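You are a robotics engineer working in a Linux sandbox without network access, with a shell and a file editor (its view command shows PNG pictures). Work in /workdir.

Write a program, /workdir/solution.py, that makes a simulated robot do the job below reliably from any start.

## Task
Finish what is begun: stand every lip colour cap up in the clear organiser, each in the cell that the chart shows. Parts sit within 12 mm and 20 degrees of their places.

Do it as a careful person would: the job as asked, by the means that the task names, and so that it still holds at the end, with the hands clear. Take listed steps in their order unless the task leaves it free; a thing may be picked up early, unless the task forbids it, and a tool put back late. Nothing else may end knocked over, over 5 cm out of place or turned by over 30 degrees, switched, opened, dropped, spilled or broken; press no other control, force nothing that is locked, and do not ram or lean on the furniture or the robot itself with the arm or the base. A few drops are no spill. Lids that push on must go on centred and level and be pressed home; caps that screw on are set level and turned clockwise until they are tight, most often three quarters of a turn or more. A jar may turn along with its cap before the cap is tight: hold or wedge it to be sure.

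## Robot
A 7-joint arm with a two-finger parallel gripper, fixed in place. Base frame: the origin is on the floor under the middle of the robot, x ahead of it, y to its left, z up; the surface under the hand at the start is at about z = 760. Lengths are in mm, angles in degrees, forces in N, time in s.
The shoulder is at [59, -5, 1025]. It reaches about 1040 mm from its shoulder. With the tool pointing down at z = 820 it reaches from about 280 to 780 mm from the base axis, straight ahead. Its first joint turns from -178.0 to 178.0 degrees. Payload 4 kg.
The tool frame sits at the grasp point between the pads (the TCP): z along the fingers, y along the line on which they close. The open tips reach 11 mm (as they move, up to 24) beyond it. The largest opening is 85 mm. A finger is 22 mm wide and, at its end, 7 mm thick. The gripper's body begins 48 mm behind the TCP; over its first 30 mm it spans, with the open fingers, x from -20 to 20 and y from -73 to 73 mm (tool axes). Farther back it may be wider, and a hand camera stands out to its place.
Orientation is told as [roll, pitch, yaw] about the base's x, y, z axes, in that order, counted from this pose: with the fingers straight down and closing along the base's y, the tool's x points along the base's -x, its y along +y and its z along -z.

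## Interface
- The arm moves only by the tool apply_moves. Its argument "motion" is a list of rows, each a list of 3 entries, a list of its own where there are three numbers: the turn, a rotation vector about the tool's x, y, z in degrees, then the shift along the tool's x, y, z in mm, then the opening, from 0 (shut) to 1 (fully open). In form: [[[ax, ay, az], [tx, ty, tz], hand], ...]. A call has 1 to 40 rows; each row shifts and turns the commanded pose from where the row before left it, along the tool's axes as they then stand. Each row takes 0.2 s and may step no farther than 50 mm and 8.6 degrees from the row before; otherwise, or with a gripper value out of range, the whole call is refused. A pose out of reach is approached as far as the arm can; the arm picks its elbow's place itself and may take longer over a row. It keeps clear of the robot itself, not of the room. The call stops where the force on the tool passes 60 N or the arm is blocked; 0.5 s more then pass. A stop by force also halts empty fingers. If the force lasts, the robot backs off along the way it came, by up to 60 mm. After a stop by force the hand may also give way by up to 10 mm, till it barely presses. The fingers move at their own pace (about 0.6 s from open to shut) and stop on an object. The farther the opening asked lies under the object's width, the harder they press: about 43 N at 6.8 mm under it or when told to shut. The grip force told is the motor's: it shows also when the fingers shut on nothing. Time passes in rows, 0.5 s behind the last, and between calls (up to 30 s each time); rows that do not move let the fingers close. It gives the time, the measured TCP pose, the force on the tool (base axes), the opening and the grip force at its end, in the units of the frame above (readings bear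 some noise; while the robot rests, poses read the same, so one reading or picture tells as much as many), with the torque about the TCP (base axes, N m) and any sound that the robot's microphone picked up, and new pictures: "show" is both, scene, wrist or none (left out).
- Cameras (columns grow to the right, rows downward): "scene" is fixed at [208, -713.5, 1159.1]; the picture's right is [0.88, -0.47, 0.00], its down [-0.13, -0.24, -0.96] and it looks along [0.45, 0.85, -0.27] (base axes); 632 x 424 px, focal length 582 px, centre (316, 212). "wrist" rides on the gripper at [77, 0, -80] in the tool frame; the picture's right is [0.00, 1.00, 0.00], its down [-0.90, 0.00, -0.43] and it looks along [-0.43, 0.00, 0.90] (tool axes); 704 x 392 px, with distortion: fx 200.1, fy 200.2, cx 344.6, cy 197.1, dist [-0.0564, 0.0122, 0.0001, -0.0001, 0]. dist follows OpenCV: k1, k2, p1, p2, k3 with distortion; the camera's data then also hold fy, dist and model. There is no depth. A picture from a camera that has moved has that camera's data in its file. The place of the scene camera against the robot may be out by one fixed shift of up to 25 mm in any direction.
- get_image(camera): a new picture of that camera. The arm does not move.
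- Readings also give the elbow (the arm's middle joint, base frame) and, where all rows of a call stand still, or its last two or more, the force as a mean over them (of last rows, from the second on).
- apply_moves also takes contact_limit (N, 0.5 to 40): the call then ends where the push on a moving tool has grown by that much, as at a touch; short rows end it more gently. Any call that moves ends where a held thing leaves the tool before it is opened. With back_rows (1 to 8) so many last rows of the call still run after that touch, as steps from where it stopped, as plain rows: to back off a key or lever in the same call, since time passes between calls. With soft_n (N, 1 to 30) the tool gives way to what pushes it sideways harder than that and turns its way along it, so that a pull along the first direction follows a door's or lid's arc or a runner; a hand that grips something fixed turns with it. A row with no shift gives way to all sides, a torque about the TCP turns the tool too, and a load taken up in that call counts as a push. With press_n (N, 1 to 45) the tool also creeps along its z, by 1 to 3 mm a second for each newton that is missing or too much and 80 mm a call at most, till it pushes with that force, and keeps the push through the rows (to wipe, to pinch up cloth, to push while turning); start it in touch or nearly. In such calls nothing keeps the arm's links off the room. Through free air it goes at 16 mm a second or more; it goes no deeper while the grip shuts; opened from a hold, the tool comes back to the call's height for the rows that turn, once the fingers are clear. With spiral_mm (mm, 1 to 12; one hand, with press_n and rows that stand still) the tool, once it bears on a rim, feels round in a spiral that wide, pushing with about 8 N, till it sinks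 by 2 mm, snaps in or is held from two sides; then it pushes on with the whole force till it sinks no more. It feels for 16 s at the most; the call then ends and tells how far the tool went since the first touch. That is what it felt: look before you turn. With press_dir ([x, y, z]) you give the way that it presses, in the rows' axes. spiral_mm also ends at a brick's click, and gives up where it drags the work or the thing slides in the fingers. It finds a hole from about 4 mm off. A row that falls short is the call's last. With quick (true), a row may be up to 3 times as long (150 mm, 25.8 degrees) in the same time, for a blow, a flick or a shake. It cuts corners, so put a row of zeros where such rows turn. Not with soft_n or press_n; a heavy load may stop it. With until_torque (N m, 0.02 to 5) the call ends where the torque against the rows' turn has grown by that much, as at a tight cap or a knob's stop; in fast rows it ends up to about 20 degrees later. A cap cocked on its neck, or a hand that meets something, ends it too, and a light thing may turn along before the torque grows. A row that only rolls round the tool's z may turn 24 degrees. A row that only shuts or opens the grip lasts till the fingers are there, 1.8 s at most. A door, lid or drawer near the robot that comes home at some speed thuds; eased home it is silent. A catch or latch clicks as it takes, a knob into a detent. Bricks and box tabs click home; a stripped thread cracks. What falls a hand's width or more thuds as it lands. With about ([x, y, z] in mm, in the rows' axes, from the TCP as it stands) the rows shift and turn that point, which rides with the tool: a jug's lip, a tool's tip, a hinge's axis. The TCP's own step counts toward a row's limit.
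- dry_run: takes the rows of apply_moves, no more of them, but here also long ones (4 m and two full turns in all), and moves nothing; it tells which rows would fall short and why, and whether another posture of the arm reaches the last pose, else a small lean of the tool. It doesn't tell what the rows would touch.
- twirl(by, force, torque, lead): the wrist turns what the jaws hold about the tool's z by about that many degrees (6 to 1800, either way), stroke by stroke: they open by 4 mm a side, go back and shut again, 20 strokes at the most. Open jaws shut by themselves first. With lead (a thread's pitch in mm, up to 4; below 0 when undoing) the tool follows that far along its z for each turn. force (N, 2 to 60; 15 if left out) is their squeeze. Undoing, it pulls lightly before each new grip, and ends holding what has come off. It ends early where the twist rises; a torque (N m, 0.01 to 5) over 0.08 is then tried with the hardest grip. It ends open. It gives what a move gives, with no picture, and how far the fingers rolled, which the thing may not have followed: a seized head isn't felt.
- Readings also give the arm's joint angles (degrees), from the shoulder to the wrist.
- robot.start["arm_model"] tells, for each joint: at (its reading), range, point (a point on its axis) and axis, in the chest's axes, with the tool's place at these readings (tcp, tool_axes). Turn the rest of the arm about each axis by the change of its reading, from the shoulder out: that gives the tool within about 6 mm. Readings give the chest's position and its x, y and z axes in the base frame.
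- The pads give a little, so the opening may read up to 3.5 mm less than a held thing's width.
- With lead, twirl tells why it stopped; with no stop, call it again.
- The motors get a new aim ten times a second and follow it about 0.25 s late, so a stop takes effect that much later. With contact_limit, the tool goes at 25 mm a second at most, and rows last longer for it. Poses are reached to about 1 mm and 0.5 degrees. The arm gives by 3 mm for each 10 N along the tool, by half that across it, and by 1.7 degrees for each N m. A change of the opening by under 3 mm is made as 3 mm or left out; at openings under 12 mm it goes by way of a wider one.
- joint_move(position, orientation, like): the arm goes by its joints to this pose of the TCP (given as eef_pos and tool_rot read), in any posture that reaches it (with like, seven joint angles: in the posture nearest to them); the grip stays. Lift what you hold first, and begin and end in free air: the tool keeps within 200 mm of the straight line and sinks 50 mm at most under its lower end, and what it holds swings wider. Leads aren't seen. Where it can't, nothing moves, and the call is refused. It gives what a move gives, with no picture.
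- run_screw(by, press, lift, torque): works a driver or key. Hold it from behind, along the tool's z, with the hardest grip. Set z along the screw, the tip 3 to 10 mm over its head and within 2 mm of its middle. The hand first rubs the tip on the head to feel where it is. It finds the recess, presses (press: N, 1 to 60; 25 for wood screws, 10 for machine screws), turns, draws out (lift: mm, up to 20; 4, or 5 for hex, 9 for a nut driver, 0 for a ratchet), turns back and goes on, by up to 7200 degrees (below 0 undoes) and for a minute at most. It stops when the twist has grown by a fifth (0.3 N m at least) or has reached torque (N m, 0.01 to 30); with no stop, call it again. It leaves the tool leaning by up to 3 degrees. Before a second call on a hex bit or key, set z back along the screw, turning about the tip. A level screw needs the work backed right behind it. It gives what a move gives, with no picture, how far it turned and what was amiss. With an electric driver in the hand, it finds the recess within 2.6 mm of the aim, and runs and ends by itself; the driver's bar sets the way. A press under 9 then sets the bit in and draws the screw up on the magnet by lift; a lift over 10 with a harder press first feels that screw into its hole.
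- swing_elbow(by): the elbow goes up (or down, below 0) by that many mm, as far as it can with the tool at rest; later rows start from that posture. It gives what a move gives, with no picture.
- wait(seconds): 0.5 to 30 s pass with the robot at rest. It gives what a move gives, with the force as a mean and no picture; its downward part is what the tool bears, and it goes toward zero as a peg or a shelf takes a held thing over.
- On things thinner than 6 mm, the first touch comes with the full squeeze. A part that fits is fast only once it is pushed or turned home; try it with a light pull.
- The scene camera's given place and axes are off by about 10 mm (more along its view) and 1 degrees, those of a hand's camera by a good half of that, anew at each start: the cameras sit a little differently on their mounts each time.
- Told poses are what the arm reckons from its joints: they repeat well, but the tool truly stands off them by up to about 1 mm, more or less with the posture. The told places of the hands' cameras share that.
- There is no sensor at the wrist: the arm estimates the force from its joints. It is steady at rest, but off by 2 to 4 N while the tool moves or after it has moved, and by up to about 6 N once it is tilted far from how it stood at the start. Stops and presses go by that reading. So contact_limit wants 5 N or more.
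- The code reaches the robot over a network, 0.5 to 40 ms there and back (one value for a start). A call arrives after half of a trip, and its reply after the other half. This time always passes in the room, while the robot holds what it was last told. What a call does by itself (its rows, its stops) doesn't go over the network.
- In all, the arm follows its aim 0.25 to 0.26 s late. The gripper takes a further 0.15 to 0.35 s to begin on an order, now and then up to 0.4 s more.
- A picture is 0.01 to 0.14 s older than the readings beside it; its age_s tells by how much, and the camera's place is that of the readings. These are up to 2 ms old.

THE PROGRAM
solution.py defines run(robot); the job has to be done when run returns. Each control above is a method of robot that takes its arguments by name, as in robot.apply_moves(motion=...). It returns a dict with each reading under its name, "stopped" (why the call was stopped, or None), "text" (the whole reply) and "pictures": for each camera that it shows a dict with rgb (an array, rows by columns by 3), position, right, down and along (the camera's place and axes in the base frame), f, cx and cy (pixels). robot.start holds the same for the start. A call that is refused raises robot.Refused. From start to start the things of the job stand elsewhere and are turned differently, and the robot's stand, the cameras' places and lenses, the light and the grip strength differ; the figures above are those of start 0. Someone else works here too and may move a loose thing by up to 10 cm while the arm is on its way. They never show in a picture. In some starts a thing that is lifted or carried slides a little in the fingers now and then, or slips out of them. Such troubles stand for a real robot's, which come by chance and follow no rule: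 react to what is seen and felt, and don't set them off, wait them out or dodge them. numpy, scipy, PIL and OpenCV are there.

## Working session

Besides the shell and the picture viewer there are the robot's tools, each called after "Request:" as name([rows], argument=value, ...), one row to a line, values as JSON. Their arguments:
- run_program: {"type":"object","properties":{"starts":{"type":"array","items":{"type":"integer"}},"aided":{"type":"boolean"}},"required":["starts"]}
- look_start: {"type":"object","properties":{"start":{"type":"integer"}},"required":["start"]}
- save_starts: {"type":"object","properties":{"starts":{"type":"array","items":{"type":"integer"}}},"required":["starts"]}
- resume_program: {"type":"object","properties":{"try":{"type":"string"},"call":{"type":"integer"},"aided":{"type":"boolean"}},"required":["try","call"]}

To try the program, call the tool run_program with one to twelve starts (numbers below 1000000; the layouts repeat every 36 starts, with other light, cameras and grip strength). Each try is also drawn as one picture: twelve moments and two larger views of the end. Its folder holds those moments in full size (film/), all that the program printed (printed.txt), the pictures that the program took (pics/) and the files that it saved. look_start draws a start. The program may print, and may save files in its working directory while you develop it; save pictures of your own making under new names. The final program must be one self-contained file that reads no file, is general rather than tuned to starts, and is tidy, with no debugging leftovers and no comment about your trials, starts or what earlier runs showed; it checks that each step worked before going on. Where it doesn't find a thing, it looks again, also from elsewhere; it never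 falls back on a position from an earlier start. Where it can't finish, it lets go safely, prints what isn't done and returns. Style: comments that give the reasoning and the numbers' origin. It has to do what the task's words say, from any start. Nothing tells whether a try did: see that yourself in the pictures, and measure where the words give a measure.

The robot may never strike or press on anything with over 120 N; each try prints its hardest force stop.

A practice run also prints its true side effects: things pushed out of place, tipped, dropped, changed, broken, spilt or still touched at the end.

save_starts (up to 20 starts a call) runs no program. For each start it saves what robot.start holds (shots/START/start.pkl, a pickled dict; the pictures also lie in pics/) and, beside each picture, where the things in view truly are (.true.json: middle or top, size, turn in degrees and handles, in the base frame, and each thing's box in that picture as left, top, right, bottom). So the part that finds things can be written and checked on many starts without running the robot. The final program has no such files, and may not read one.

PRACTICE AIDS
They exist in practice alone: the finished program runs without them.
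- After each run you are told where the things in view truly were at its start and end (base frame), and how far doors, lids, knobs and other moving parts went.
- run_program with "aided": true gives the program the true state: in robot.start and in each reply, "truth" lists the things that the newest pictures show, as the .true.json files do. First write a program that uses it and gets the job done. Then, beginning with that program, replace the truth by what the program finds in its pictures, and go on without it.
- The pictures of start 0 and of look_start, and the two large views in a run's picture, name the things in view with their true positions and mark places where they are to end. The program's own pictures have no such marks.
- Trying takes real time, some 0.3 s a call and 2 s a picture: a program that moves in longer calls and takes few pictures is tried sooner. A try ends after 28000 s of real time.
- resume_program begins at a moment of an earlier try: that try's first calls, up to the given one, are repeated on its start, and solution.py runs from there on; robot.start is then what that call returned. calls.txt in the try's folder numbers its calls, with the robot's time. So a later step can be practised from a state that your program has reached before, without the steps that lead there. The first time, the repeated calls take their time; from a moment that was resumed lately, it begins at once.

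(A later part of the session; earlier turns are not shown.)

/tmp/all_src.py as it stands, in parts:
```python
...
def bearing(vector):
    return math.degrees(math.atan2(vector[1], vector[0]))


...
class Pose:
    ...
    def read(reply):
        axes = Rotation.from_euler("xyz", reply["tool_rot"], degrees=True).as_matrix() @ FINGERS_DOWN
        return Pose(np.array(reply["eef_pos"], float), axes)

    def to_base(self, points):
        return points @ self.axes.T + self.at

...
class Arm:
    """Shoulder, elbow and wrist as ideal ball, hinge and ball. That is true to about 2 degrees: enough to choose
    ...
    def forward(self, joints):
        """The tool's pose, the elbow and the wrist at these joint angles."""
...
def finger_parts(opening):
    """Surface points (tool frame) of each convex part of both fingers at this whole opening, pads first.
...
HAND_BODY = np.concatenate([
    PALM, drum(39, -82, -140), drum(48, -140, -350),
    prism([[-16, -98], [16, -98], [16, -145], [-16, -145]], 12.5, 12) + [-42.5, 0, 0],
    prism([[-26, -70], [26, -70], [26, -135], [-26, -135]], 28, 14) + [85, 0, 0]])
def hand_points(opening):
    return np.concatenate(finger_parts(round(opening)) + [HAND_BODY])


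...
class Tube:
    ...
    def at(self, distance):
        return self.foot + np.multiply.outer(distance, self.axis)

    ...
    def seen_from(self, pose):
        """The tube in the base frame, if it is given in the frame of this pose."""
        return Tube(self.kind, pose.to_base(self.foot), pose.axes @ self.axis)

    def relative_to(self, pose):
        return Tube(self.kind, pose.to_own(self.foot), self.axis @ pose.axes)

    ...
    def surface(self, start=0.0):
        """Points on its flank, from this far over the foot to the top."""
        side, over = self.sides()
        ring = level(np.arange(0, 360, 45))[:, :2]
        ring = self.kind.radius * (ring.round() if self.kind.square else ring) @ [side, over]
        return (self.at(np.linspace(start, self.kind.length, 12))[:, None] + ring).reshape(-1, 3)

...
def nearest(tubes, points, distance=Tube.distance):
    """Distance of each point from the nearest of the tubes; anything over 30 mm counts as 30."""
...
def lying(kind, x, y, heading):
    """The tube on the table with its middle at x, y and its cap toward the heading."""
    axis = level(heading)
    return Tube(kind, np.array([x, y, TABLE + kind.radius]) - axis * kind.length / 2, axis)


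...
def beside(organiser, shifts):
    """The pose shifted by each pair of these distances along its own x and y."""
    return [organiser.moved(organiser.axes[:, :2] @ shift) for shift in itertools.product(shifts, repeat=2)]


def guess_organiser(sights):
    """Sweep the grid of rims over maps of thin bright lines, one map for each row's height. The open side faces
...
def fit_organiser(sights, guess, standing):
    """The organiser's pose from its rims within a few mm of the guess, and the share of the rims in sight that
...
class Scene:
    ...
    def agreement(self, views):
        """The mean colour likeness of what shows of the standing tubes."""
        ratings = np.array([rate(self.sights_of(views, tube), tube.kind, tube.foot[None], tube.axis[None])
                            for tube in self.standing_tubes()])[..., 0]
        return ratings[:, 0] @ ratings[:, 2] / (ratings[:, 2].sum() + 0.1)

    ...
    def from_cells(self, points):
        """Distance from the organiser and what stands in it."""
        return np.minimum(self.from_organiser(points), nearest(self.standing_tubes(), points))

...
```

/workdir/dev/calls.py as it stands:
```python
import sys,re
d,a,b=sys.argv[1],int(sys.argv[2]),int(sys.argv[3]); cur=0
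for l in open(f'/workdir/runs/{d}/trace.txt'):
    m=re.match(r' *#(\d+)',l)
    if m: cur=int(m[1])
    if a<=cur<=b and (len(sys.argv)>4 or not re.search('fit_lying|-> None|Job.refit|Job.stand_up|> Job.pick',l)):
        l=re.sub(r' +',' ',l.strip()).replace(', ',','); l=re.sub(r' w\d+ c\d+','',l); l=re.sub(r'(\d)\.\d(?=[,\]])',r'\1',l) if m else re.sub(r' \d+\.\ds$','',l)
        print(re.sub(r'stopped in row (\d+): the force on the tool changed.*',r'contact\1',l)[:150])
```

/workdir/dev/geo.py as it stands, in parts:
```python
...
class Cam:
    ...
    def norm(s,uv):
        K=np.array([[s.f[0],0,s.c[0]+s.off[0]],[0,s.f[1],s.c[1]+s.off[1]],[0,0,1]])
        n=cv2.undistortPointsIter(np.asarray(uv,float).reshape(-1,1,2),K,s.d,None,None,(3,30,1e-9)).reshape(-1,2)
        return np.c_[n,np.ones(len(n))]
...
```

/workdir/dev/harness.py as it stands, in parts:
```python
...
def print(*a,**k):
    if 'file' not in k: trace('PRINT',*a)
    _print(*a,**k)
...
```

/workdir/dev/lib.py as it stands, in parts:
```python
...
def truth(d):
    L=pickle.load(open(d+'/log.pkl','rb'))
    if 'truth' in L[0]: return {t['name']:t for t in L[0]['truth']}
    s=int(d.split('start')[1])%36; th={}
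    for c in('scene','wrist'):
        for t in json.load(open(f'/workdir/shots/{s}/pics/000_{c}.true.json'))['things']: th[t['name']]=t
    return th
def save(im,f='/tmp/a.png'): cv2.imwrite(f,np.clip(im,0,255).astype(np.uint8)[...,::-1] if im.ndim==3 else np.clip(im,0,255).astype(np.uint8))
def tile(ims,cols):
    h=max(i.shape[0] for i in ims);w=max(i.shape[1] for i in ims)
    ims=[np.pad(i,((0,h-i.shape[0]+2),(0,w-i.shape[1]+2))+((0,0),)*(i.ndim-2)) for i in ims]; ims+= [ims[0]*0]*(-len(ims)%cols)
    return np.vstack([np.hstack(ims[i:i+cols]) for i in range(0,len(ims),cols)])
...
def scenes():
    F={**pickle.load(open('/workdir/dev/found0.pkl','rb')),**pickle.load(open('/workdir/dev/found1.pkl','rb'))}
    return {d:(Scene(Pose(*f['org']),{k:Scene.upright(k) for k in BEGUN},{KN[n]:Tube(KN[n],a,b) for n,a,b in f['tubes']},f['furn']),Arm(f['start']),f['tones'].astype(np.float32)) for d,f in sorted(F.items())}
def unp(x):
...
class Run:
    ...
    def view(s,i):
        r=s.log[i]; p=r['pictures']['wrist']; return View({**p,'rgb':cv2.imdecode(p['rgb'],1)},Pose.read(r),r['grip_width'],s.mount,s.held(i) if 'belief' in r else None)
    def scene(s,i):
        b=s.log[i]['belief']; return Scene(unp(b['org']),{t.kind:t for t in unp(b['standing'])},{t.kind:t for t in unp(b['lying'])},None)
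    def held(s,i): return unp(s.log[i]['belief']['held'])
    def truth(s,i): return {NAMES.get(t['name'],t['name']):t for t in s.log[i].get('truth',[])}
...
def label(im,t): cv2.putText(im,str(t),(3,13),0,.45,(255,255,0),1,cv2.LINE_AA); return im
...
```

```bash
cd /workdir && python dev/calls.py 020_start113 286 296; echo; python dev/calls.py 020_start117 315 326; echo; python dev/calls.py 020_start122 207 219
```

```text
#286 apply [620,319,831] [-0,-0,-152] F [1,1,-0] g 27.7 0.0 J [30 57 0 54 0 69 -2]
> Job.advance red stripes
standing_grip -> G(P[603.7 -91. 781.5][ 0. 62. 112.4] w19.0 room-6.4 cost9.6)
carrying_grip -> G(P[ 631.2 -153.8 785. ][ 0. 0. -67.6] w22.0 room-0.0 cost3.3)
>> Job.aim <red stripes [ 622.2 -126.6 769. ] h112.4 z0.00> G(P[ 631.2 -153.8 785. ][ 0. 0. -67.6] w22.0 room-0.0 cost3.3)
Route.plan -> ((P[593.6 305.5 856.1][ -0.1 -0.4 -152.8]),[-15.3 39.5 -0. 86.6 0. 53.9 127.7],(P[ 563.2 -137.2 855. ][ 0. 0. -67.6],P[ 631.2 -153.8 830
#287 apply [593,305,855] [-0,-0,-152] F [1,0,-1] g 27.7 0.1 J [30 51 0 62 0 67 -3]
#288 joint [627,71,855] [-0,0,-110] F [1,0,0] g 27.7 0.0 J [ 6 45 -2 74 1 60 62]
#289 joint [563,-137,854] [0,0,-67] F [3,2,0] g 27.7 0.0 J [-15 39 1 87 -1 54 129]
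#290 apply [630,-153,830] [-0,0,-67] F [2,1,-0] g 85.1 0.1 J [-15 50 1 71 -1 60 128] PIC
carrying_grip -> G(P[ 625.1 -145.4 785. ][ 0. 0. -66.2] w18.0 room-4.0 cost6.4)
Job.aim -> (<red stripes [ 621.8 -128.1 769. ] h113.8 z0.00>,G(P[ 625.1 -145.4 785. ][ 0. 0. -66.2] w18.0 room-4.0 cost6.4),.)
>> Job.take <red stripes [ 621.8 -128.1 769. ] h113.8 z0.00> G(P[ 625.1 -145.4 785. ][ 0. 0. -66.2] w18.0 room-4.0 cost6.4)
#291 apply [625,-145,810] [0,-0,-66] F [1,-0,2] g 18.5 0.1 J [-14 50 0 74 0 56 128]
#292 apply [625,-146,792] [0,0,-66] F [2,1,0] g 18.5 0.0 J [-15 52 0 74 0 54 128] STOP contact7
#293 apply [625,-145,830] [0,0,-66] F [2,1,1] g 50.1 0.1 J [-15 49 0 73 0 59 128]
PRINT Looking again: red stripes was hemmed in.
> Job.survey
Route.plan -> ((P[ 625.5 -145.2 855. ][ 0. 0.1 -66.2]),[-28.2 18.1 -0. 102.3 -13.8 42.7 37. ],(P[ 520. -190. 975.][ 0. 20. 180.]))
#294 apply [624,-145,855] [0,0,-66] F [1,-0,-0] g 38.1 0.1 J [-15 47 -1 71 0 62 128]
#295 joint [579,-171,921] [7,7,-121] F [2,0,-0] g 38.1 0.0 J [-22 32 -2 87 -6 52 82]
#296 joint [520,-190,975] [0,20,-179] F [2,1,-1] g 38.1 0.0 J [-27 18 1 102 -15 43 38]

#315 apply [501,260,974] [0,19,179] F [-2,-1,-1] g 84.9 0.0 J [ 40 21 4 98 15 47 -46] PIC
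#316 apply [659,260,975] [-0,19,-179] F [-1,-0,-1] g 84.9 0.1 J [ 29 38 2 69 9 56 -31] PIC
#317 apply [538,449,974] [0,20,-179] F [-2,0,-0] g 84.9 0.1 J [ 53 41 5 62 13 64 -54] PIC
Scene.locate -> (1.53,P[697. -35.7 760. ][-180. 0. 179.4])
> Job.advance red stripes
standing_grip -> G(P[598.4 -93.1 781.5][ 0. 62. 117.2] w23.0 room-3.6 cost6.9)
carrying_grip -> G(P[601.1 -98.2 785. ][ 0. 0. 117.2] w23.0 room0.6 cost2.9)
>> Job.aim <red stripes [ 618.1 -128. 769. ] h117.2 z0.00> G(P[601.1 -98.2 785. ][ 0. 0. 117.2] w23.0 room0.6 cost2.9)
Route.plan -> ((),[-10.3 42.6 -0. 80.1 -0. 57.3 -52.5],(P[601.1 -98.2 855. ][ 0. 0. 117.2],P[601.1 -98.2 830. ][ 0. 0. 117.2]))
#318 apply [539,449,975] [0,20,-179] F [-1,-1,-2] g 38.1 0.0 J [ 53 41 5 62 13 64 -54]
#319 joint [600,-98,854] [-0,0,117] F [-1,0,-0] g 38.1 0.0 J [-10 43 1 80 -1 57 -52]
#320 apply [600,-97,830] [0,0,117] F [-0,-0,-0] g 85.2 0.0 J [-10 45 1 81 -1 54 -52] PIC
carrying_grip -> G(P[ 607.5 -107.7 785. ][ 0. 0. 116.] w23.0 room0.8 cost1.7)
Job.aim -> (<red stripes [ 618.9 -127.6 769. ] h116.0 z0.00>,G(P[ 607.5 -107.7 785. ][ 0. 0. 116.] w23.0 room0.8 cost1.7),.)
>> Job.take <red stripes [ 618.9 -127.6 769. ] h116.0 z0.00> G(P[ 607.5 -107.7 785. ][ 0. 0. 116.] w23.0 room0.8 cost1.7)
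#321 apply [607,-107,810] [-0,-0,116] F [-1,0,-2] g 23.7 0.0 J [-11 47 1 80 -2 52 -51]
#322 apply [608,-107,792] [-0,0,116] F [-2,0,-0] g 23.1 0.0 J [-10 49 2 81 -2 50 -51] STOP contact7
#323 apply [607,-107,830] [0,0,116] F [-2,1,-1] g 45.3 0.0 J [-10 46 2 79 -2 55 -52]
PRINT Looking again: red stripes was hemmed in.
> Job.survey
Route.plan -> ((P[ 607.6 -107.5 855.3][ 0.2 0. 116.1]),[-36.6 18.3 -11. 102.3 -8.1 42. 31.9],(P[ 520. -190. 975.][ 0. 20. 180.]))
#324 apply [608,-107,854] [0,0,116] F [-4,-0,-1] g 38.1 0.0 J [-10 44 2 78 -2 59 -52]
#325 joint [571,-155,919] [-7,7,147] F [-1,-1,-1] g 38.1 0.2 J [-24 31 -5 90 -4 50 -10]
#326 joint [519,-189,974] [0,20,180] F [-1,1,-1] g 38.1 0.2 J [-37 19 -11 102 -8 42 32]

#207 apply [624,-91,943] [-0,-28,-1] F [1,-2,0] g 17.7 0.1 J [ -2 25 14 103 -26 27 -148]
#208 joint [624,-65,894] [-10,-9,60] F [1,-0,-0] g 17.7 0.0 J [ -5 34 7 90 -13 43 -102]
#209 joint [615,-71,855] [0,0,115] F [2,0,1] g 17.7 0.2 J [ -7 44 0 78 0 59 -57]
#210 apply [615,-71,829] [0,-0,114] F [-1,-3,0] g 85.1 0.0 J [ -7 46 1 79 0 56 -58] PIC
carrying_grip -> G(P[610.2 -70.8 785.1][ 0. 0. 115.2] w20.0 room0.9 cost1.7)
Job.aim -> (<red,silver cap [ 627. -103.1 767.5] h115.2 z0.00>,G(P[610.2 -70.8 785.1][ 0. 0. 115.2] w20.0 room0.9 cost1.7),.)
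>> Job.take <red,silver cap [ 627. -103.1 767.5] h115.2 z0.00> G(P[610.2 -70.8 785.1][ 0. 0. 115.2] w20.0 room0.9 cost1.7)
#211 apply [610,-70,811] [-0,0,115] F [-0,-0,2] g 19.6 0.0 J [ -7 47 0 81 0 52 -57]
#212 apply [610,-71,784] [0,-0,115] F [0,-0,-0] g 19.6 0.1 J [ -7 49 0 82 -1 49 -57]
#213 apply [610,-70,784] [0,-0,115] F [0,-0,0] g 15.2 27.6 J [ -7 49 1 82 -1 49 -57]
#214 apply [610,-71,830] [-0,-0,115] F [-1,0,-0] g 15.2 27.8 J [ -7 45 1 80 -1 55 -56] PIC
> Job.lay_down
free_spot -> P[601.7 260.6 784.5][ 0. -0.1 -156.6]
Route.plan -> ((P[541.1 -63. 855.7][ -0.2 -0.1 115.4]),[25.7 49.1 0. 66.5 -0. 64.5 -2.3],(P[601.7 260.6 854.5][ 0. -0.1 -156.6],P[601.7 260.6 829.5][ 
#215 apply [541,-62,855] [-0,-0,115] F [0,0,-2] g 15.2 28.2 J [ -7 36 1 95 -1 50 -56]
#216 joint [601,260,854] [0,0,-156] F [-0,-0,-0] g 15.2 28.1 J [25 49 -1 67 0 64 -2]
#217 apply [600,260,806] [-0,-0,-156] F [-0,-0,0] g 15.2 27.6 J [25 52 -1 69 0 58 -3]
#218 apply [602,261,788] [-0,0,-156] F [-1,-1,7] g 15.2 27.6 J [25 54 -1 70 1 56 -2]
#219 apply [601,260,825] [0,-0,-156] F [1,-2,1] g 25.3 0.1 J [26 51 0 68 1 61 -3]
> Job.advance red stripes
standing_grip -> G(P[605.8 -89.8 781.5][ 0. 62. 113.6] w26.0 room-3.3 cost6.6)
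carrying_grip -> G(P[ 626.4 -136.9 785. ][ 0. 0. 113.6] w26.0 room3.0 cost0.0)
>> Job.aim <red stripes [ 621.8 -126.4 769. ] h113.6 z0.00> G(P[ 626.4 -136.9 785. ][ 0. 0. 113.6] w26.0 room3.0 cost0.0)
Route.plan -> ((P[574. 248.4 850.3][ 0.3 -0.3 -156.7]),[-13.8 38.5 0. 88.6 -0. 52.9 -52.6],(P[ 558. -122. 855.][ 0. 0. 113.6],P[ 626.4 -136.9 830. ][ 
```

```bash
cd /workdir && cat > /tmp/n.py <<'EOF'
exec(open('/workdir/dev/lib.py').read())
R=Run('020_start122')
for i in range(212,221):
    T=R.truth(i)
    print(i,R.log[i]['clock'],R.log[i]['eef_pos'],[ (n[:12],t['centre'],t['yaw'],t.get('tilt')) for n,t in T.items() if 'silver' in n or 'organiser' in n])
print(list(R.truth(215)))
S=R.scene(215); print(S.organiser.at,bearing(S.organiser.axes[:,0]),[k.name for k in S.standing])
arm=Arm(R.log[0]); h=R.held(215)
a,b=np.array(R.log[215]['joint angles']),np.array(R.log[216]['joint angles'])
for j in np.linspace(a,b,14):
    p=arm.forward(j)[0]; t=h.seen_from(p)
    print(p.at,t.foot,t.top,S.from_cells(t.surface()).min().round(1),S.from_cells(p.to_base(hand_points(15))).min().round(1))
save(tile([label(R.view(i).rgb.astype(np.uint8).copy(),i) for i in (210,214)],1))
EOF
OMP_NUM_THREADS=1 python /tmp/n.py; ls runs/020_start122 runs/020_start122/film; sed -n 210,220p runs/020_start122/calls.txt | cut -c1-300
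```

```text
212 537.5 [610.1, -71.0, 784.5] [('clear lipsti', [697.0, -36.0, 791.0], -91.0, 0), ('red, silver ', [636.0, -118.0, 768.0], 29.0, 90)]
213 538.6 [610.1, -70.9, 784.5] [('clear lipsti', [697.0, -36.0, 791.0], -91.0, 0), ('red, silver ', [633.0, -120.0, 768.0], 25.0, 90)]
214 539.8 [610.6, -71.1, 830.7] [('clear lipsti', [697.0, -36.0, 791.0], -91.0, 0), ('red, silver ', [634.0, -120.0, 814.0], 25.0, 90)]
215 541.4 [541.2, -62.5, 855.6] [('clear lipsti', [697.0, -36.0, 791.0], -91.0, 0), ('red, silver ', [564.0, -105.0, 798.0], 31.0, 56)]
216 544.9 [601.9, 260.6, 854.1] [('clear lipsti', [710.0, -32.0, 791.0], -98.0, 0), ('red, silver ', [646.0, 281.0, 797.0], 118.0, 57)]
217 546.2 [600.8, 260.1, 806.8] [('clear lipsti', [710.0, -32.0, 791.0], -98.0, 0), ('red, silver ', [654.0, 283.0, 774.0], 115.0, 79)]
218 548.1 [602.7, 261.5, 788.9] [('clear lipsti', [710.0, -32.0, 791.0], -98.0, 0), ('red, silver ', [656.0, 285.0, 768.0], 114.0, 90)]
219 550.1 [601.5, 260.3, 825.3] [('clear lipsti', [710.0, -32.0, 791.0], -98.0, 0), ('red, silver ', [656.0, 285.0, 768.0], 114.0, 90)]
220 551.4 [574.0, 249.0, 850.8] [('clear lipsti', [710.0, -32.0, 791.0], -98.0, 0), ('red, silver ', [656.0, 285.0, 768.0], 114.0, 90)]
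['clear lipstick organiser', 'black lipstick', 'pale pink, lemon', 'lilac cap, no lemon', 'peach, lemon', 'square pink lipstick', 'brown, gold cap', 'cream, crusted', 'red, silver cap', 'all purple', 'coral and pink', 'flowers on the cap', 'red stripes', 'slim white, crusted', 'long, all pink', 'short, black cap']
[697.3  -36.81 760.  ] -1.217528897412687 ['square silver', 'tulip top', 'slim red', 'slim black', 'all orange', 'square beige', 'short, black cap', 'long, black cap', 'slim white, crusted', 'long, all pink', 'dark red, grey cap', 'mauve, pink cap']
[541.13 -64.4  855.29] [ 578.55 -143.32  838.34] [534.9  -51.13 838.28] 30.0 30.0
[553.52 -43.74 855.45] [ 600.02 -117.69  838.53] [545.77 -31.31 838.44] 30.0 30.0
[564.83 -22.11 855.58] [619.76 -90.04 838.68] [555.66 -10.7  838.56] 30.0 30.0
[575.     0.42 855.66] [637.57 -60.54 838.79] [564.55  10.67 838.64] 30.0 30.0
[583.96  23.8  855.71] [653.3  -29.35 838.86] [572.37  32.74 838.69] 30.0 30.0
[591.67  47.94 855.72] [666.79   3.34 838.88] [579.1   55.44 838.69] 30.0 30.0
[598.06  72.77 855.69] [677.92  37.34 838.86] [584.69  78.73 838.66] 29.0 30.0
[603.09  98.21 855.62] [686.57  72.43 838.8 ] [589.12 102.55 838.59] 30.0 30.0
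[606.72 124.17 855.52] [692.66 108.4  838.7 ] [592.34 126.83 838.49] 30.0 30.0
[608.92 150.57 855.37] [696.11 145.02 838.55] [594.32 151.52 838.34] 30.0 30.0
[609.65 177.32 855.18] [696.89 182.05 838.36] [595.04 176.54 838.15] 30.0 30.0
[608.89 204.34 854.96] [694.98 219.28 838.13] [594.48 201.85 837.93] 30.0 30.0
[606.63 231.53 854.69] [690.36 256.46 837.86] [592.6  227.36 837.66] 30.0 30.0
[602.84 258.8  854.38] [683.07 293.37 837.54] [589.4  253.01 837.36] 30.0 30.0
runs/020_start122:
calls.txt
film
film.png
log.pkl
pics
printed.txt
solution.py
trace.txt

runs/020_start122/film:
00_0s.png
01_65s.png
02_102s.png
03_166s.png
04_234s.png
05_373s.png
06_515s.png
07_747s.png
08_874s.png
09_1078s.png
10_1262s.png
11_1493s.png
210 532.4 s apply_moves
211 535.6 s apply_moves
212 537.5 s apply_moves
213 538.6 s apply_moves
214 539.8 s apply_moves
215 541.4 s apply_moves
216 544.9 s joint_move
217 546.2 s apply_moves
218 548.1 s apply_moves
219 550.1 s apply_moves
220 551.4 s apply_moves
```

View /tmp/a.png

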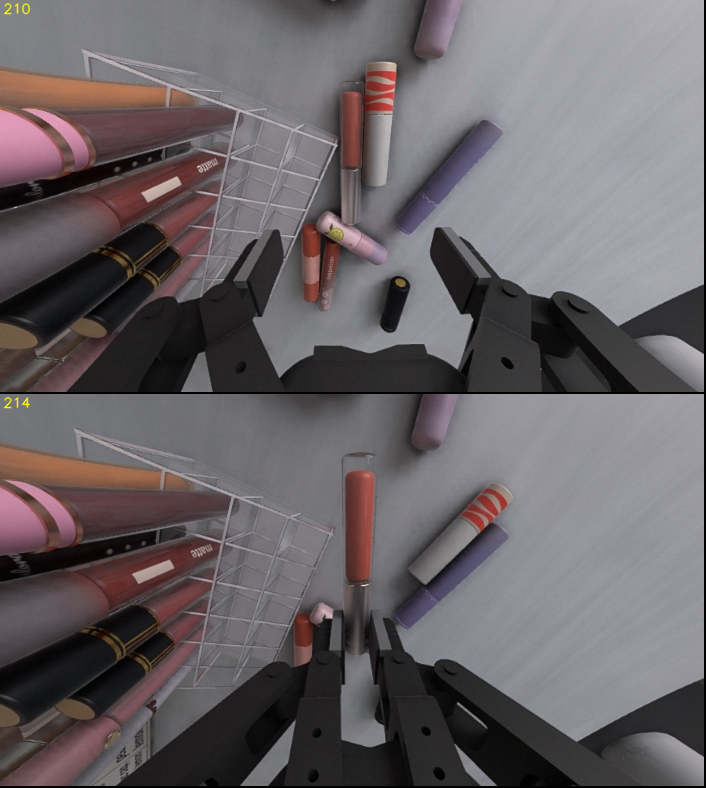

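```bash
cd /workdir && python dev/calls.py 020_start114 281 292; cat > /tmp/n.py <<'EOF'
exec(open('/workdir/dev/lib.py').read())
# all slanting descents: model clearance of the rest of the hand from TRUE lying tubes, and whether stopped
for d in sorted(glob.glob('/workdir/runs/020_*')+glob.glob('/workdir/runs/016_*')):
    try: R=Run(d)
    except Exception as e: continue
    for i,r in enumerate(R.log):
        if r['call'][1].get('contact_limit')==10 and 'belief' in r and 'Job.take' in r['belief']['ctx']:
            p=Pose.read(r)
            if p.axes[2,2]<-.7: continue
            S=R.scene(i); L=dict(S.lying); 
            tgt=min(L.values(),key=lambda t:np.linalg.norm(t.top-p.at)); L.pop(tgt.kind)
            pts=np.concatenate(finger_parts(round(r['grip_width']))[4:]+[HAND_BODY]); dd=nearest(L.values(),p.to_base(pts))
            if dd.min()<12 or r['stopped']: print(d[-12:],i,tgt.kind.name[:14],'z%.1f'%p.at[2],'STOP' if r['stopped'] else '    ',dd.min().round(1),pts[dd.argmin()],r['wrist_force'],r['ft_torque'])
EOF
OMP_NUM_THREADS=1 python /tmp/n.py
```

```text
#281 apply [679,-160,830] [-0,0,-168] F [1,-1,-1] g 27.9 0.0 J [-15 56 -1 56 0 68 27]
> Job.advance red stripes
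standing_grip -> G(P[ 641.5 -168.9 781.5][ -0. 62. -168.] w26.0 room3.0 cost0.1)
>> Job.aim <red stripes [ 680.6 -160.6 769. ] h-168.0 z0.00> G(P[ 641.5 -168.9 781.5][ -0. 62. -168.] w26.0 room3.0 cost0.1)
Route.plan -> ((P[ 679.6 -160.5 880.8][ -0.3 0.3 -168.1]),[-33.8 42.1 -0. 111. 62. -45.8 -27. ],(P[ 680.1 -179.1 911.5][ -0. 62. -168.],P[ 641.5 -168.
#282 apply [679,-160,881] [-0,0,-168] F [0,0,-2] g 27.9 0.1 J [-15 53 -1 53 0 74 27]
#283 joint [711,-315,861] [21,18,-174] F [-1,-0,-2] g 27.9 0.0 J [-21 50 0 72 19 34 10]
#284 joint [727,-322,876] [27,40,-163] F [-2,-1,-1] g 27.9 0.0 J [-28 46 -1 91 41 -6 -9]
#285 joint [680,-178,912] [0,62,-167] F [0,-2,-0] g 27.9 0.0 J [-35 42 -1 111 62 -45 -26]
#286 apply [641,-168,825] [0,62,-168] F [-0,-2,-0] g 85.2 0.0 J [-36 52 0 118 52 -56 -9] PIC
standing_grip -> G(P[ 641.9 -169.1 781.5][ -0. 62. -168.] w26.0 room3.0 cost0.1)
Job.aim -> (<red stripes [ 681. -160.8 769. ] h-168.0 z0.00>,G(P[ 641.9 -169.1 781.5][ -0. 62. -168.] w26.0 room3.0 cost0.1),.)
has_rival -> False
>> Job.take <red stripes [ 681. -160.8 769. ] h-168.0 z0.00> G(P[ 641.9 -169.1 781.5][ -0. 62. -168.] w26.0 room3.0 cost0.1)
#287 apply [641,-169,807] [-0,61,-168] F [-0,-1,-0] g 25.6 0.1 J [-36 55 0 117 52 -57 -8]
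#288 apply [642,-169,784] [0,61,-167] F [-1,0,7] g 25.6 0.1 J [-34 58 2 116 50 -59 -6]
#289 apply [641,-168,824] [-0,62,-168] F [0,-1,1] g 57.6 0.1 J [-36 53 0 118 52 -57 -9]
PRINT Looking again: red stripes was hemmed in.
> Job.survey
Route.plan -> ((P[ 641.8 -168.7 849.7][ -0.7 62.7 -168.7]),[-19.8 12.4 0. 110.3 -10.6 38.9 27. ],(P[ 500. -120. 975.][ 0. 20. 180.]))
#290 apply [641,-168,848] [-0,62,-168] F [0,-3,2] g 37.6 0.1 J [-36 50 0 118 54 -55 -11]
#291 joint [600,-268,897] [21,37,-170] F [-1,-1,-0] g 37.6 0.1 J [-28 31 0 114 22 -9 8]
#292 joint [499,-119,974] [0,19,180] F [0,-1,0] g 37.6 0.1 J [-19 12 0 110 -10 39 27]
s/016_start0 172 long, black ca z782.1      6.5 [-12.    42.85 -24.74] [1.9, -0.4, 2.9] [-0.23, 0.52, 0.18]
s/016_start0 205 slim white, cr z781.9      10.6 [-12.    37.17 -21.5 ] [2.7, -0.8, 2.1] [-0.01, 0.48, 0.26]
s/016_start0 238 long, all pink z781.3      10.6 [-12.   -46.41 -31.76] [2.0, -0.7, 1.2] [0.08, 0.33, 0.09]
016_start103 375 cream, crusted z781.2      8.0 [-12.   -42.85 -24.74] [0.8, 2.1, -1.0] [-0.09, -0.35, -0.31]
016_start104 239 slim white, cr z781.9      9.1 [-19.5  -23.68 -30.88] [-0.7, 1.0, 3.0] [0.18, 0.18, 0.01]
016_start104 374 cream, crusted z781.7      8.2 [-39.   0. -82.] [-0.8, 0.5, 3.4] [0.24, 0.19, 0.17]
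016_start104 485 all purple z781.5      5.6 [-19.5   24.19 -40.77] [-2.5, 1.6, 1.5] [0.26, -0.37, 0.37]
016_start105 39 square beige z781.6      7.5 [-12.    40.75 -24.36] [3.1, -1.3, 1.8] [-0.31, 0.23, 0.41]
016_start105 216 long, all pink z782.3      9.7 [-12.   -42.85 -24.74] [1.4, -0.8, 0.9] [0.07, 0.18, 0.22]
016_start105 261 mauve, pink ca z781.4      7.8 [-12.    41.8  -24.54] [2.7, -0.3, 1.4] [-0.23, 0.13, 0.21]
/016_start13 38 square beige z781.3      9.8 [-12.   -44.56 -31.26] [-2.8, -4.8, 2.9] [0.37, -0.03, 1.02]
/016_start13 283 long, all pink z781.0      4.5 [-12.   -39.37 -21.74] [-1.4, -4.9, 3.0] [0.4, 0.22, 1.12]
/016_start19 306 dark red, grey z782.0      7.8 [-19.5   24.19 -40.77] [1.5, -0.2, 1.5] [-0.04, 0.39, 0.02]
s/016_start4 159 long, black ca z781.8      10.0 [-12.   -46.41 -31.76] [-0.7, 2.1, 0.5] [-0.38, 0.2, -0.47]
s/016_start4 192 slim white, cr z781.5      11.3 [-12.    37.17 -21.5 ] [0.1, 2.8, 1.4] [-0.44, 0.11, -0.5]
s/016_start4 416 red, silver ca z782.1      7.9 [-12.   -42.33 -24.64] [0.1, 1.1, -3.0] [-0.35, -0.2, -0.28]
s/016_start4 432 pale pink, lem z780.7      12.0 [-55.  16. -98.] [0.4, 3.5, 1.8] [-0.28, 0.17, -0.67]
020_start110 276 cream, crusted z781.1      9.0 [-36.65 -13.34 -82.  ] [-0.5, 0.6, 0.1] [0.04, 0.06, -0.3]
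020_start110 319 coral and pink z781.5      5.2 [-19.5   24.57 -16.88] [-0.9, -0.3, -0.3] [0.01, -0.06, -0.09]
020_start110 352 flowers on the z781.7      10.9 [ -6.7   25.54 -17.28] [1.7, -0.7, 0.8] [0.37, 0.14, -0.6]
020_start111 173 dark red, grey z781.6      9.9 [-12.    43.38 -24.84] [1.9, 0.6, 2.7] [0.0, 0.44, 0.08]
020_start111 364 all purple z780.9      5.5 [-12.    46.87 -31.9 ] [0.8, -1.2, 1.8] [0.42, -0.16, -0.04]
020_start113 178 slim white, cr z781.7      11.2 [-12.    37.17 -21.5 ] [0.1, 0.4, -0.1] [-0.08, 0.06, 0.03]
020_start113 538 peach, lemon z781.3      6.5 [-12.    47.33 -32.04] [-0.3, 3.3, 1.5] [-0.19, 0.22, -0.22]
020_start114 288 red stripes z784.5      9.9 [-55.  16. -98.] [-1.5, 0.4, 7.8] [0.01, 0.7, -0.16]
020_start114 454 coral and pink z781.7      10.2 [-12.    49.97 -38.79] [-0.2, -2.6, -0.3] [0.38, -0.14, 0.36]
020_start114 615 peach, lemon z780.1      7.5 [-20.   14.  -48.5] [-1.8, -4.5, 0.2] [0.59, -0.18, 0.54]
020_start117 167 long, black ca z781.2      9.7 [-12.    39.37 -21.74] [-2.9, -0.5, -1.9] [0.74, -0.25, -0.15]
020_start117 183 slim white, cr z782.1      9.6 [-12.   -41.28 -24.45] [-3.4, 0.6, -1.9] [0.61, -0.42, -0.02]
020_start117 467 all purple z781.3      7.9 [-12.   -39.92 -21.82] [-2.3, 2.0, -1.7] [0.24, -0.31, -0.24]
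020_start117 588 peach, lemon z781.3      5.4 [-19.5   25.73 -31.38] [-2.2, 2.4, -2.4] [0.19, -0.27, -0.29]
020_start117 617 lilac cap, no  z781.8      9.6 [-12.    50.76 -39.13] [-2.2, 2.0, -2.4] [0.33, -0.28, -0.29]
020_start118 115 long, black ca z781.3      9.8 [-12.    39.37 -21.74] [2.4, -2.3, -0.6] [0.11, 0.21, 0.48]
020_start119 112 short, black c z781.6      10.7 [ -6.7  -33.54 -19.64] [-1.1, 1.3, 2.2] [-0.17, 0.1, 0.13]
020_start120 109 long, black ca z781.6      9.8 [-19.5   24.57 -16.88] [0.9, -2.8, -0.2] [0.45, -0.14, 0.3]
020_start120 125 slim white, cr z782.3      5.8 [-19.5  -24.48 -21.34] [0.2, -1.6, 1.7] [0.21, 0.02, 0.09]
020_start120 279 red stripes z781.2      8.3 [-19.5  -25.73 -31.38] [0.8, -2.3, 0.6] [0.2, -0.08, 0.26]
020_start120 295 cream, crusted z782.0      9.6 [-55. -16. -98.] [1.2, -1.5, 0.2] [0.2, -0.05, 0.14]
020_start120 369 flowers on the z781.3      12.0 [-12.   -45.02 -31.38] [0.5, -1.8, 3.2] [0.06, 0.12, 0.01]
020_start120 385 all purple z781.5      6.8 [-12.    43.9  -24.95] [0.9, -2.0, 1.5] [0.13, -0.02, 0.15]
020_start122 504 peach, lemon z782.1      8.2 [-19.5   24.51 -40.87] [3.1, 0.1, 2.5] [-0.02, 0.11, -0.34]
```

```bash
cd /workdir && cat > /tmp/n.py <<'EOF'
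exec(open('/workdir/dev/lib.py').read())
for d,i in (('020_start114',288),('020_start120',295),('016_start4',432),('016_start104',374),('020_start110',276)):
    R=Run(d); r=R.log[i]; p=Pose.read(r); S=R.scene(i); print(d,i,p.at)
    for t in S.lying.values():
        o=t.relative_to(p); pts=o.at(np.linspace(0,t.kind.length,20))
        m=(abs(pts[:,1])<60)&(pts[:,2]<-40)&(pts[:,2]>-200)
        if m.any():
            tr=R.truth(i).get(t.kind.name); tr0=R.truth(i-2).get(t.kind.name)
            print('  ',t.kind.name,'r',t.kind.radius,'tool',o.foot,o.top,'base',t.foot,t.top,tr and (tr['centre'],tr['yaw'],tr['tilt']),tr0 and (tr0['centre'],tr0['yaw']))
R=Run('020_start114')
for i in range(len(R.log)):
    r=R.log[i]
    if r['call'][1].get('contact_limit')==10 and 'Job.take' in r['belief']['ctx'] and Pose.read(r).axes[2,2]>-.7 and i>280: print(i,r['eef_pos'],r['tool_rot'],r['wrist_force'],r['ft_torque'],r['stopped'])
EOF
OMP_NUM_THREADS=1 python /tmp/n.py
```

```text
020_start114 288 [ 642.5 -169.8  784.5]
   lilac cap, no lemon r 9.0 tool [-62.62  27.74 -82.19] [-55.19 -44.76 -69.33] base [ 548.36 -218.2   769.  ] [ 547.84 -144.2   769.  ] ([549.0, -192.0, 769.0], 1.0, 90) ([549.0, -192.0, 769.0], 1.0)
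020_start120 295 [631.5 276.5 782. ]
   lilac cap, no lemon r 9.0 tool [ -92.72  -12.03 -148.07] [-59.89 -35.34 -85.97] base [458.13 297.45 769.  ] [529.47 317.1  769.  ] ([484.0, 302.0, 769.0], 106.0, 90) ([484.0, 302.0, 769.0], 106.0)
016_start4 432 [663.2  34.4 780.7]
   black lipstick r 10.0 tool [ -59.61   34.11 -107.52] [-40.87  87.41 -65.35] base [544.29  79.39 770.  ] [549.94   9.11 770.  ] ([545.0, 66.0, 770.0], -175.0, 90) ([545.0, 66.0, 770.0], -175.0)
016_start104 374 [642.4 332.3 781.7]
   lilac cap, no lemon r 9.0 tool [-30.12 -58.61 -30.05] [-52.37  -1.71 -71.79] base [620.85 400.27 769.  ] [558.86 359.86 769.  ] ([600.0, 386.0, 769.0], 125.0, 90) ([600.0, 386.0, 769.0], 125.0)
020_start110 276 [634.6 352.8 781.1]
   lilac cap, no lemon r 9.0 tool [-27.36 -59.75 -26.12] [-53.73 -11.53 -75.68] base [605.44 416.08 769.  ] [544.38 374.27 769.  ] ([585.0, 402.0, 769.0], 126.0, 90) ([585.0, 402.0, 769.0], 126.0)
288 [642.5, -169.8, 784.5] [0.6, 61.4, -167.5] [-1.5, 0.4, 7.8] [0.01, 0.7, -0.16] None
409 [595.8, 244.7, 781.0] [0.4, 62.1, -156.9] [-0.2, -2.7, 1.1] [0.3, 0.02, 0.29] None
454 [620.6, -211.2, 781.7] [0.0, 61.8, -172.2] [-0.2, -2.6, -0.3] [0.38, -0.14, 0.36] None
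470 [556.7, 322.5, 781.4] [0.3, 62.0, -151.6] [0.0, -2.5, -0.4] [0.41, -0.18, 0.27] None
500 [510.7, 305.5, 781.0] [0.0, 62.2, -149.2] [0.4, -2.9, 1.0] [0.3, -0.01, 0.19] None
518 [583.5, 278.3, 781.4] [0.6, 62.1, -151.4] [0.0, -3.1, -1.0] [0.36, -0.23, 0.25] None
549 [587.6, 306.4, 779.8] [-0.5, 65.8, -152.8] [-0.3, -4.5, 1.4] [0.37, 0.0, 0.41] None
581 [611.1, 244.2, 780.1] [0.6, 66.1, -157.4] [0.6, -3.3, 0.1] [0.36, -0.13, 0.3] None
615 [612.9, -222.5, 780.1] [-0.2, 66.0, 159.5] [-1.8, -4.5, 0.2] [0.59, -0.18, 0.54] None
645 [620.4, -218.6, 779.8] [0.2, 65.9, 159.9] [-2.8, -2.2, -0.4] [0.41, -0.44, 0.37] None
678 [576.2, -287.6, 781.0] [-0.2, 63.8, 152.7] [-3.0, -2.6, -0.8] [0.46, -0.33, 0.3] None
708 [604.0, -231.7, 780.4] [0.2, 63.8, 156.4] [0.1, -2.4, 1.9] [0.58, 0.2, 0.28] None
745 [619.1, -218.1, 780.9] [0.0, 62.0, 160.4] [-3.1, -2.2, -1.5] [0.35, -0.38, 0.27] None
```

```bash
cd /workdir && grep -n "find_upright\|PRINT\|Job.search\|Job.insert\|Job.check" runs/020_start114/trace.txt | sed -n 1,200p | cut -c1-150 | grep -n -A14 -m1 "find_upright.*red stripes" | cut -c1-170; cat dev/upstats.py
```

```text
65:1606:    Scene.find_upright -> (<red stripes [451.5 -96.7 809.2] h-178.4 z0.94>, 0.00, 12.19, 0.00) 0.0s
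66-1607:> Job.search_cells red stripes
67-1619:   Scene.find_upright -> (<red stripes [460.1 -92.4 809.5] h119.9 z0.95>, 0.49, 2.97, 0.10) 0.0s
68-1620:   Scene.find_upright -> (<red stripes [460.1 -92.4 809.5] h119.9 z0.95>, 0.49, 2.97, 0.10) 0.0s
69-1621:PRINT Looking again: red stripes is not in sight.
70-1643:PRINT Looking again: red stripes is out of reach.
71-1658:PRINT Looking again: the organiser is not in sight.
72-1678:PRINT Looking again: red stripes is out of reach.
73-1698:PRINT Looking again: red stripes is out of reach.
74-1713:PRINT Looking again: the organiser is not in sight.
75-1733:PRINT Looking again: red stripes is out of reach.
76-1753:PRINT Looking again: red stripes is out of reach.
77-1768:PRINT Looking again: the organiser is not in sight.
78-1788:PRINT Looking again: red stripes is out of reach.
79-1808:PRINT Looking again: red stripes is out of reach.
exec(open('/workdir/dev/lib.py').read())
import collections
pos,neg,rel=(collections.defaultdict(list) for _ in range(3))
for d in sys.argv[1:]:
    R=Run(d); seen=0
    for i,n,a,r in R.ev:
        if n=='Job.inspect' and seen<1:
            seen+=1; V=[R.view(j) for j in [p for p in R.pics if p<=i][-3:]]; S=R.scene(i+1); S.standing={k:Scene.upright(k) for k in BEGUN}
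            for k in KINDS:
                m=S.find_upright(V,k,cell_of(k)); (pos if k in BEGUN else neg)[k.name].append((m.colour,m.outline,m.share,m.tube.lean))
        if n=='Scene.find_upright' and R.log[i]['belief']['ctx'][-1:]==['Job.insert']:
            rel[r[0].kind.name].append((r[1],r[2],r[3],r[0].lean))
f=lambda v:' '.join('%.2f-%.2f'%(a,b) for a,b in zip(np.min(v,0)[:3],np.max(v,0)[:3]))+' L%2.0f'%np.max(v,0)[3] if len(v) else ' '*33
for k in KINDS: print('%-22s'%k.name,'POS' if k in BEGUN else 'neg',f(pos[k.name] or neg[k.name]),'| rel',len(rel[k.name]),f(rel[k.name]))
```

```bash
cd /workdir && cat > /tmp/n.py <<'EOF'
exec(open('/workdir/dev/lib.py').read())
for s in sys.argv[1:]:
    R=Run(f'020_start{s}')
    ends=[i for i,n,a,r in R.ev if n=='Scene.locate' and 'belief' in R.log[i] and R.log[i]['belief']['ctx'][-1:]==['Job.survey']]
    for i in ends[-4:]:
        V=[R.view(j) for j in [p for p in R.pics if p<=i][-7:]]; S=R.scene(i)
        t=next((t for k in range(i,0,-1) for t in R.log[k].get('truth',[]) if 'organiser' in t['name']))
        g=guess_organiser([(v,v.open_sky) for v in V]); sights=[(v,v.open_sky) for v in V]
        out=[]
        for q in [S.organiser]+beside(g,(0,-25,25))+beside(S.organiser,(-25,0,25)):
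            p,sh=fit_organiser(sights,q,S.standing.values())
            near=sorted(V,key=lambda v:math.dist(v.camera.at,p.at))[:3]
            out.append((round(math.dist(p.at[:2],t['centre'][:2])),round(sh,2),round(replace(S,organiser=p).agreement(near),2)))
        print(s,i,len(S.standing),'old',out[0],'guess',out[1],'wrong best',max((o for o in out if o[0]>6),key=lambda o:o[1]+o[2]),flush=True)
EOF
(OMP_NUM_THREADS=1 python /tmp/n.py 114 110 111 113 115 > /tmp/o1 2>&1 &  OMP_NUM_THREADS=1 python /tmp/n.py 117 118 119 120 122 > /tmp/o2 2>&1; wait); cat /tmp/o1 /tmp/o2 | sed 's/np.float64//g; s/np.float32//g'; OMP_NUM_THREADS=1 python dev/upstats.py 020_start{110,111,113,115,117,118,119,120,122} | cut -c1-24,57-
```

```text
114 862 23 old (25, (0.41), (0.33)) guess (306, (0.18), (0.3)) wrong best (23, (0.46), (0.33))
114 873 23 old (2, (0.49), (0.52)) guess (26, (0.35), (0.31)) wrong best (15, (0.44), (0.38))
114 884 23 old (6, (0.3), (0.41)) guess (73, (0.08), (0.32)) wrong best (28, (0.35), (0.35))
114 895 23 old (3, (0.51), (0.48)) guess (307, (0.17), (0.3)) wrong best (23, (0.5), (0.33))
110 74 6 old (1, (0.88), (0.71)) guess (1, (0.88), (0.71)) wrong best (25, (0.74), (0.33))
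110 269 13 old (1, (0.75), (0.54)) guess (1, (0.76), (0.54)) wrong best (26, (0.64), (0.35))
110 346 15 old (1, (0.7), (0.55)) guess (1, (0.7), (0.55)) wrong best (25, (0.54), (0.35))
111 72 6 old (1, (0.92), (0.63)) guess (1, (0.92), (0.63)) wrong best (25, (0.76), (0.31))
113 119 7 old (1, (0.93), (0.59)) guess (1, (0.94), (0.59)) wrong best (26, (0.8), (0.26))
113 138 7 old (1, (0.93), (0.56)) guess (1, (0.93), (0.56)) wrong best (24, (0.78), (0.3))
113 304 12 old (5, (0.47), (0.46)) guess (1, (0.84), (0.53)) wrong best (24, (0.68), (0.33))
115 68 6 old (0, (0.94), (0.69)) guess (1, (0.94), (0.69)) wrong best (25, (0.81), (0.31))
115 105 7 old (1, (0.91), (0.58)) guess (1, (0.91), (0.58)) wrong best (25, (0.84), (0.23))
115 124 7 old (0, (0.93), (0.57)) guess (0, (0.93), (0.57)) wrong best (25, (0.79), (0.29))
115 158 8 old (1, (0.88), (0.55)) guess (1, (0.89), (0.55)) wrong best (25, (0.74), (0.3))
117 317 12 old (1, (0.92), (0.6)) guess (1, (0.92), (0.6)) wrong best (25, (0.76), (0.36))
117 334 12 old (1, (0.84), (0.56)) guess (1, (0.85), (0.56)) wrong best (25, (0.68), (0.32))
117 398 14 old (1, (0.8), (0.52)) guess (1, (0.8), (0.52)) wrong best (25, (0.61), (0.39))
117 415 14 old (1, (0.83), (0.61)) guess (1, (0.82), (0.61)) wrong best (25, (0.67), (0.42))
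118 78 6 old (1, (0.8), (0.63)) guess (1, (0.81), (0.63)) wrong best (25, (0.67), (0.32))
118 176 9 old (1, (0.84), (0.6)) guess (1, (0.85), (0.6)) wrong best (25, (0.71), (0.4))
118 256 12 old (1, (0.77), (0.55)) guess (1, (0.77), (0.55)) wrong best (25, (0.59), (0.33))
118 289 12 old (1, (0.83), (0.52)) guess (1, (0.83), (0.52)) wrong best (25, (0.68), (0.35))
119 161 7 old (1, (0.88), (0.62)) guess (1, (0.88), (0.62)) wrong best (25, (0.73), (0.28))
119 284 11 old (1, (0.83), (0.52)) guess (1, (0.83), (0.52)) wrong best (25, (0.62), (0.33))
119 317 12 old (1, (0.89), (0.58)) guess (1, (0.89), (0.58)) wrong best (26, (0.75), (0.36))
119 384 14 old (1, (0.75), (0.61)) guess (1, (0.75), (0.61)) wrong best (25, (0.63), (0.38))
120 72 6 old (1, (0.93), (0.69)) guess (1, (0.93), (0.69)) wrong best (26, (0.8), (0.34))
120 218 12 old (1, (0.82), (0.61)) guess (1, (0.81), (0.61)) wrong best (26, (0.63), (0.34))
120 247 12 old (1, (0.85), (0.53)) guess (1, (0.85), (0.53)) wrong best (25, (0.61), (0.34))
120 494 21 old (1, (0.59), (0.59)) guess (1, (0.59), (0.59)) wrong best (22, (0.49), (0.33))
122 233 12 old (13, (0.29), (0.41)) guess (1, (0.83), (0.51)) wrong best (24, (0.67), (0.33))
122 409 18 old (1, (0.77), (0.57)) guess (1, (0.78), (0.58)) wrong best (26, (0.65), (0.28))
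122 437 18 old (1, (0.7), (0.55)) guess (1, (0.71), (0.55)) wrong best (26, (0.52), (0.29))
square silver          P L19 | rel 0                                  
square beige           n L 3 | rel 9 0.83-0.87 0.90-1.08 1.04-1.04 L 1
tulip top              P L 9 | rel 0                                  
slim red               P L 2 | rel 0                                  
slim black             P L23 | rel 0                                  
all orange             P L 3 | rel 0                                  
slim white, crusted    n L 4 | rel 9 0.82-0.90 0.88-1.17 1.04-1.04 L 2
long, all pink         n L 8 | rel 9 0.76-0.82 0.85-1.11 1.03-1.04 L 3
short, black cap       n L 4 | rel 9 0.49-0.69 0.65-1.30 1.05-1.05 L 5
long, black cap        n L 5 | rel 9 0.51-0.63 1.20-1.48 1.04-1.04 L 3
dark red, grey cap     n L 2 | rel 9 0.61-0.66 0.92-1.28 1.03-1.03 L 4
mauve, pink cap        n L16 | rel 9 0.59-0.72 1.02-1.36 1.03-1.03 L 2
cream, crusted         n L 8 | rel 9 0.83-0.90 0.90-1.14 1.05-1.05 L 3
red, silver cap        n L15 | rel 9 0.74-0.80 0.93-1.14 1.04-1.04 L 5
all purple             n L 4 | rel 9 0.73-0.81 1.16-1.40 1.04-1.04 L 2
coral and pink         n L10 | rel 9 0.62-0.69 1.43-1.62 1.04-1.04 L 2
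flowers on the cap     n L 6 | rel 9 0.67-0.73 1.13-1.40 1.04-1.04 L 3
red stripes            n L15 | rel 9 0.70-0.77 1.00-1.28 1.05-1.05 L 4
black lipstick         n L 4 | rel 9 0.59-0.69 1.45-1.95 1.06-1.06 L 2
pale pink, lemon       n L 4 | rel 9 0.68-0.78 0.96-1.33 1.06-1.06 L 4
lilac cap, no lemon    n L 3 | rel 9 0.69-0.76 1.02-1.29 1.05-1.05 L 5
peach, lemon           n L 8 | rel 9 0.68-0.78 1.04-1.31 1.05-1.06 L 2
square pink lipstick   n L 7 | rel 9 0.69-0.76 1.02-1.21 1.05-1.05 L 2
brown, gold cap        n L 6 | rel 9 0.59-0.70 1.20-1.40 1.05-1.05 L 2
```

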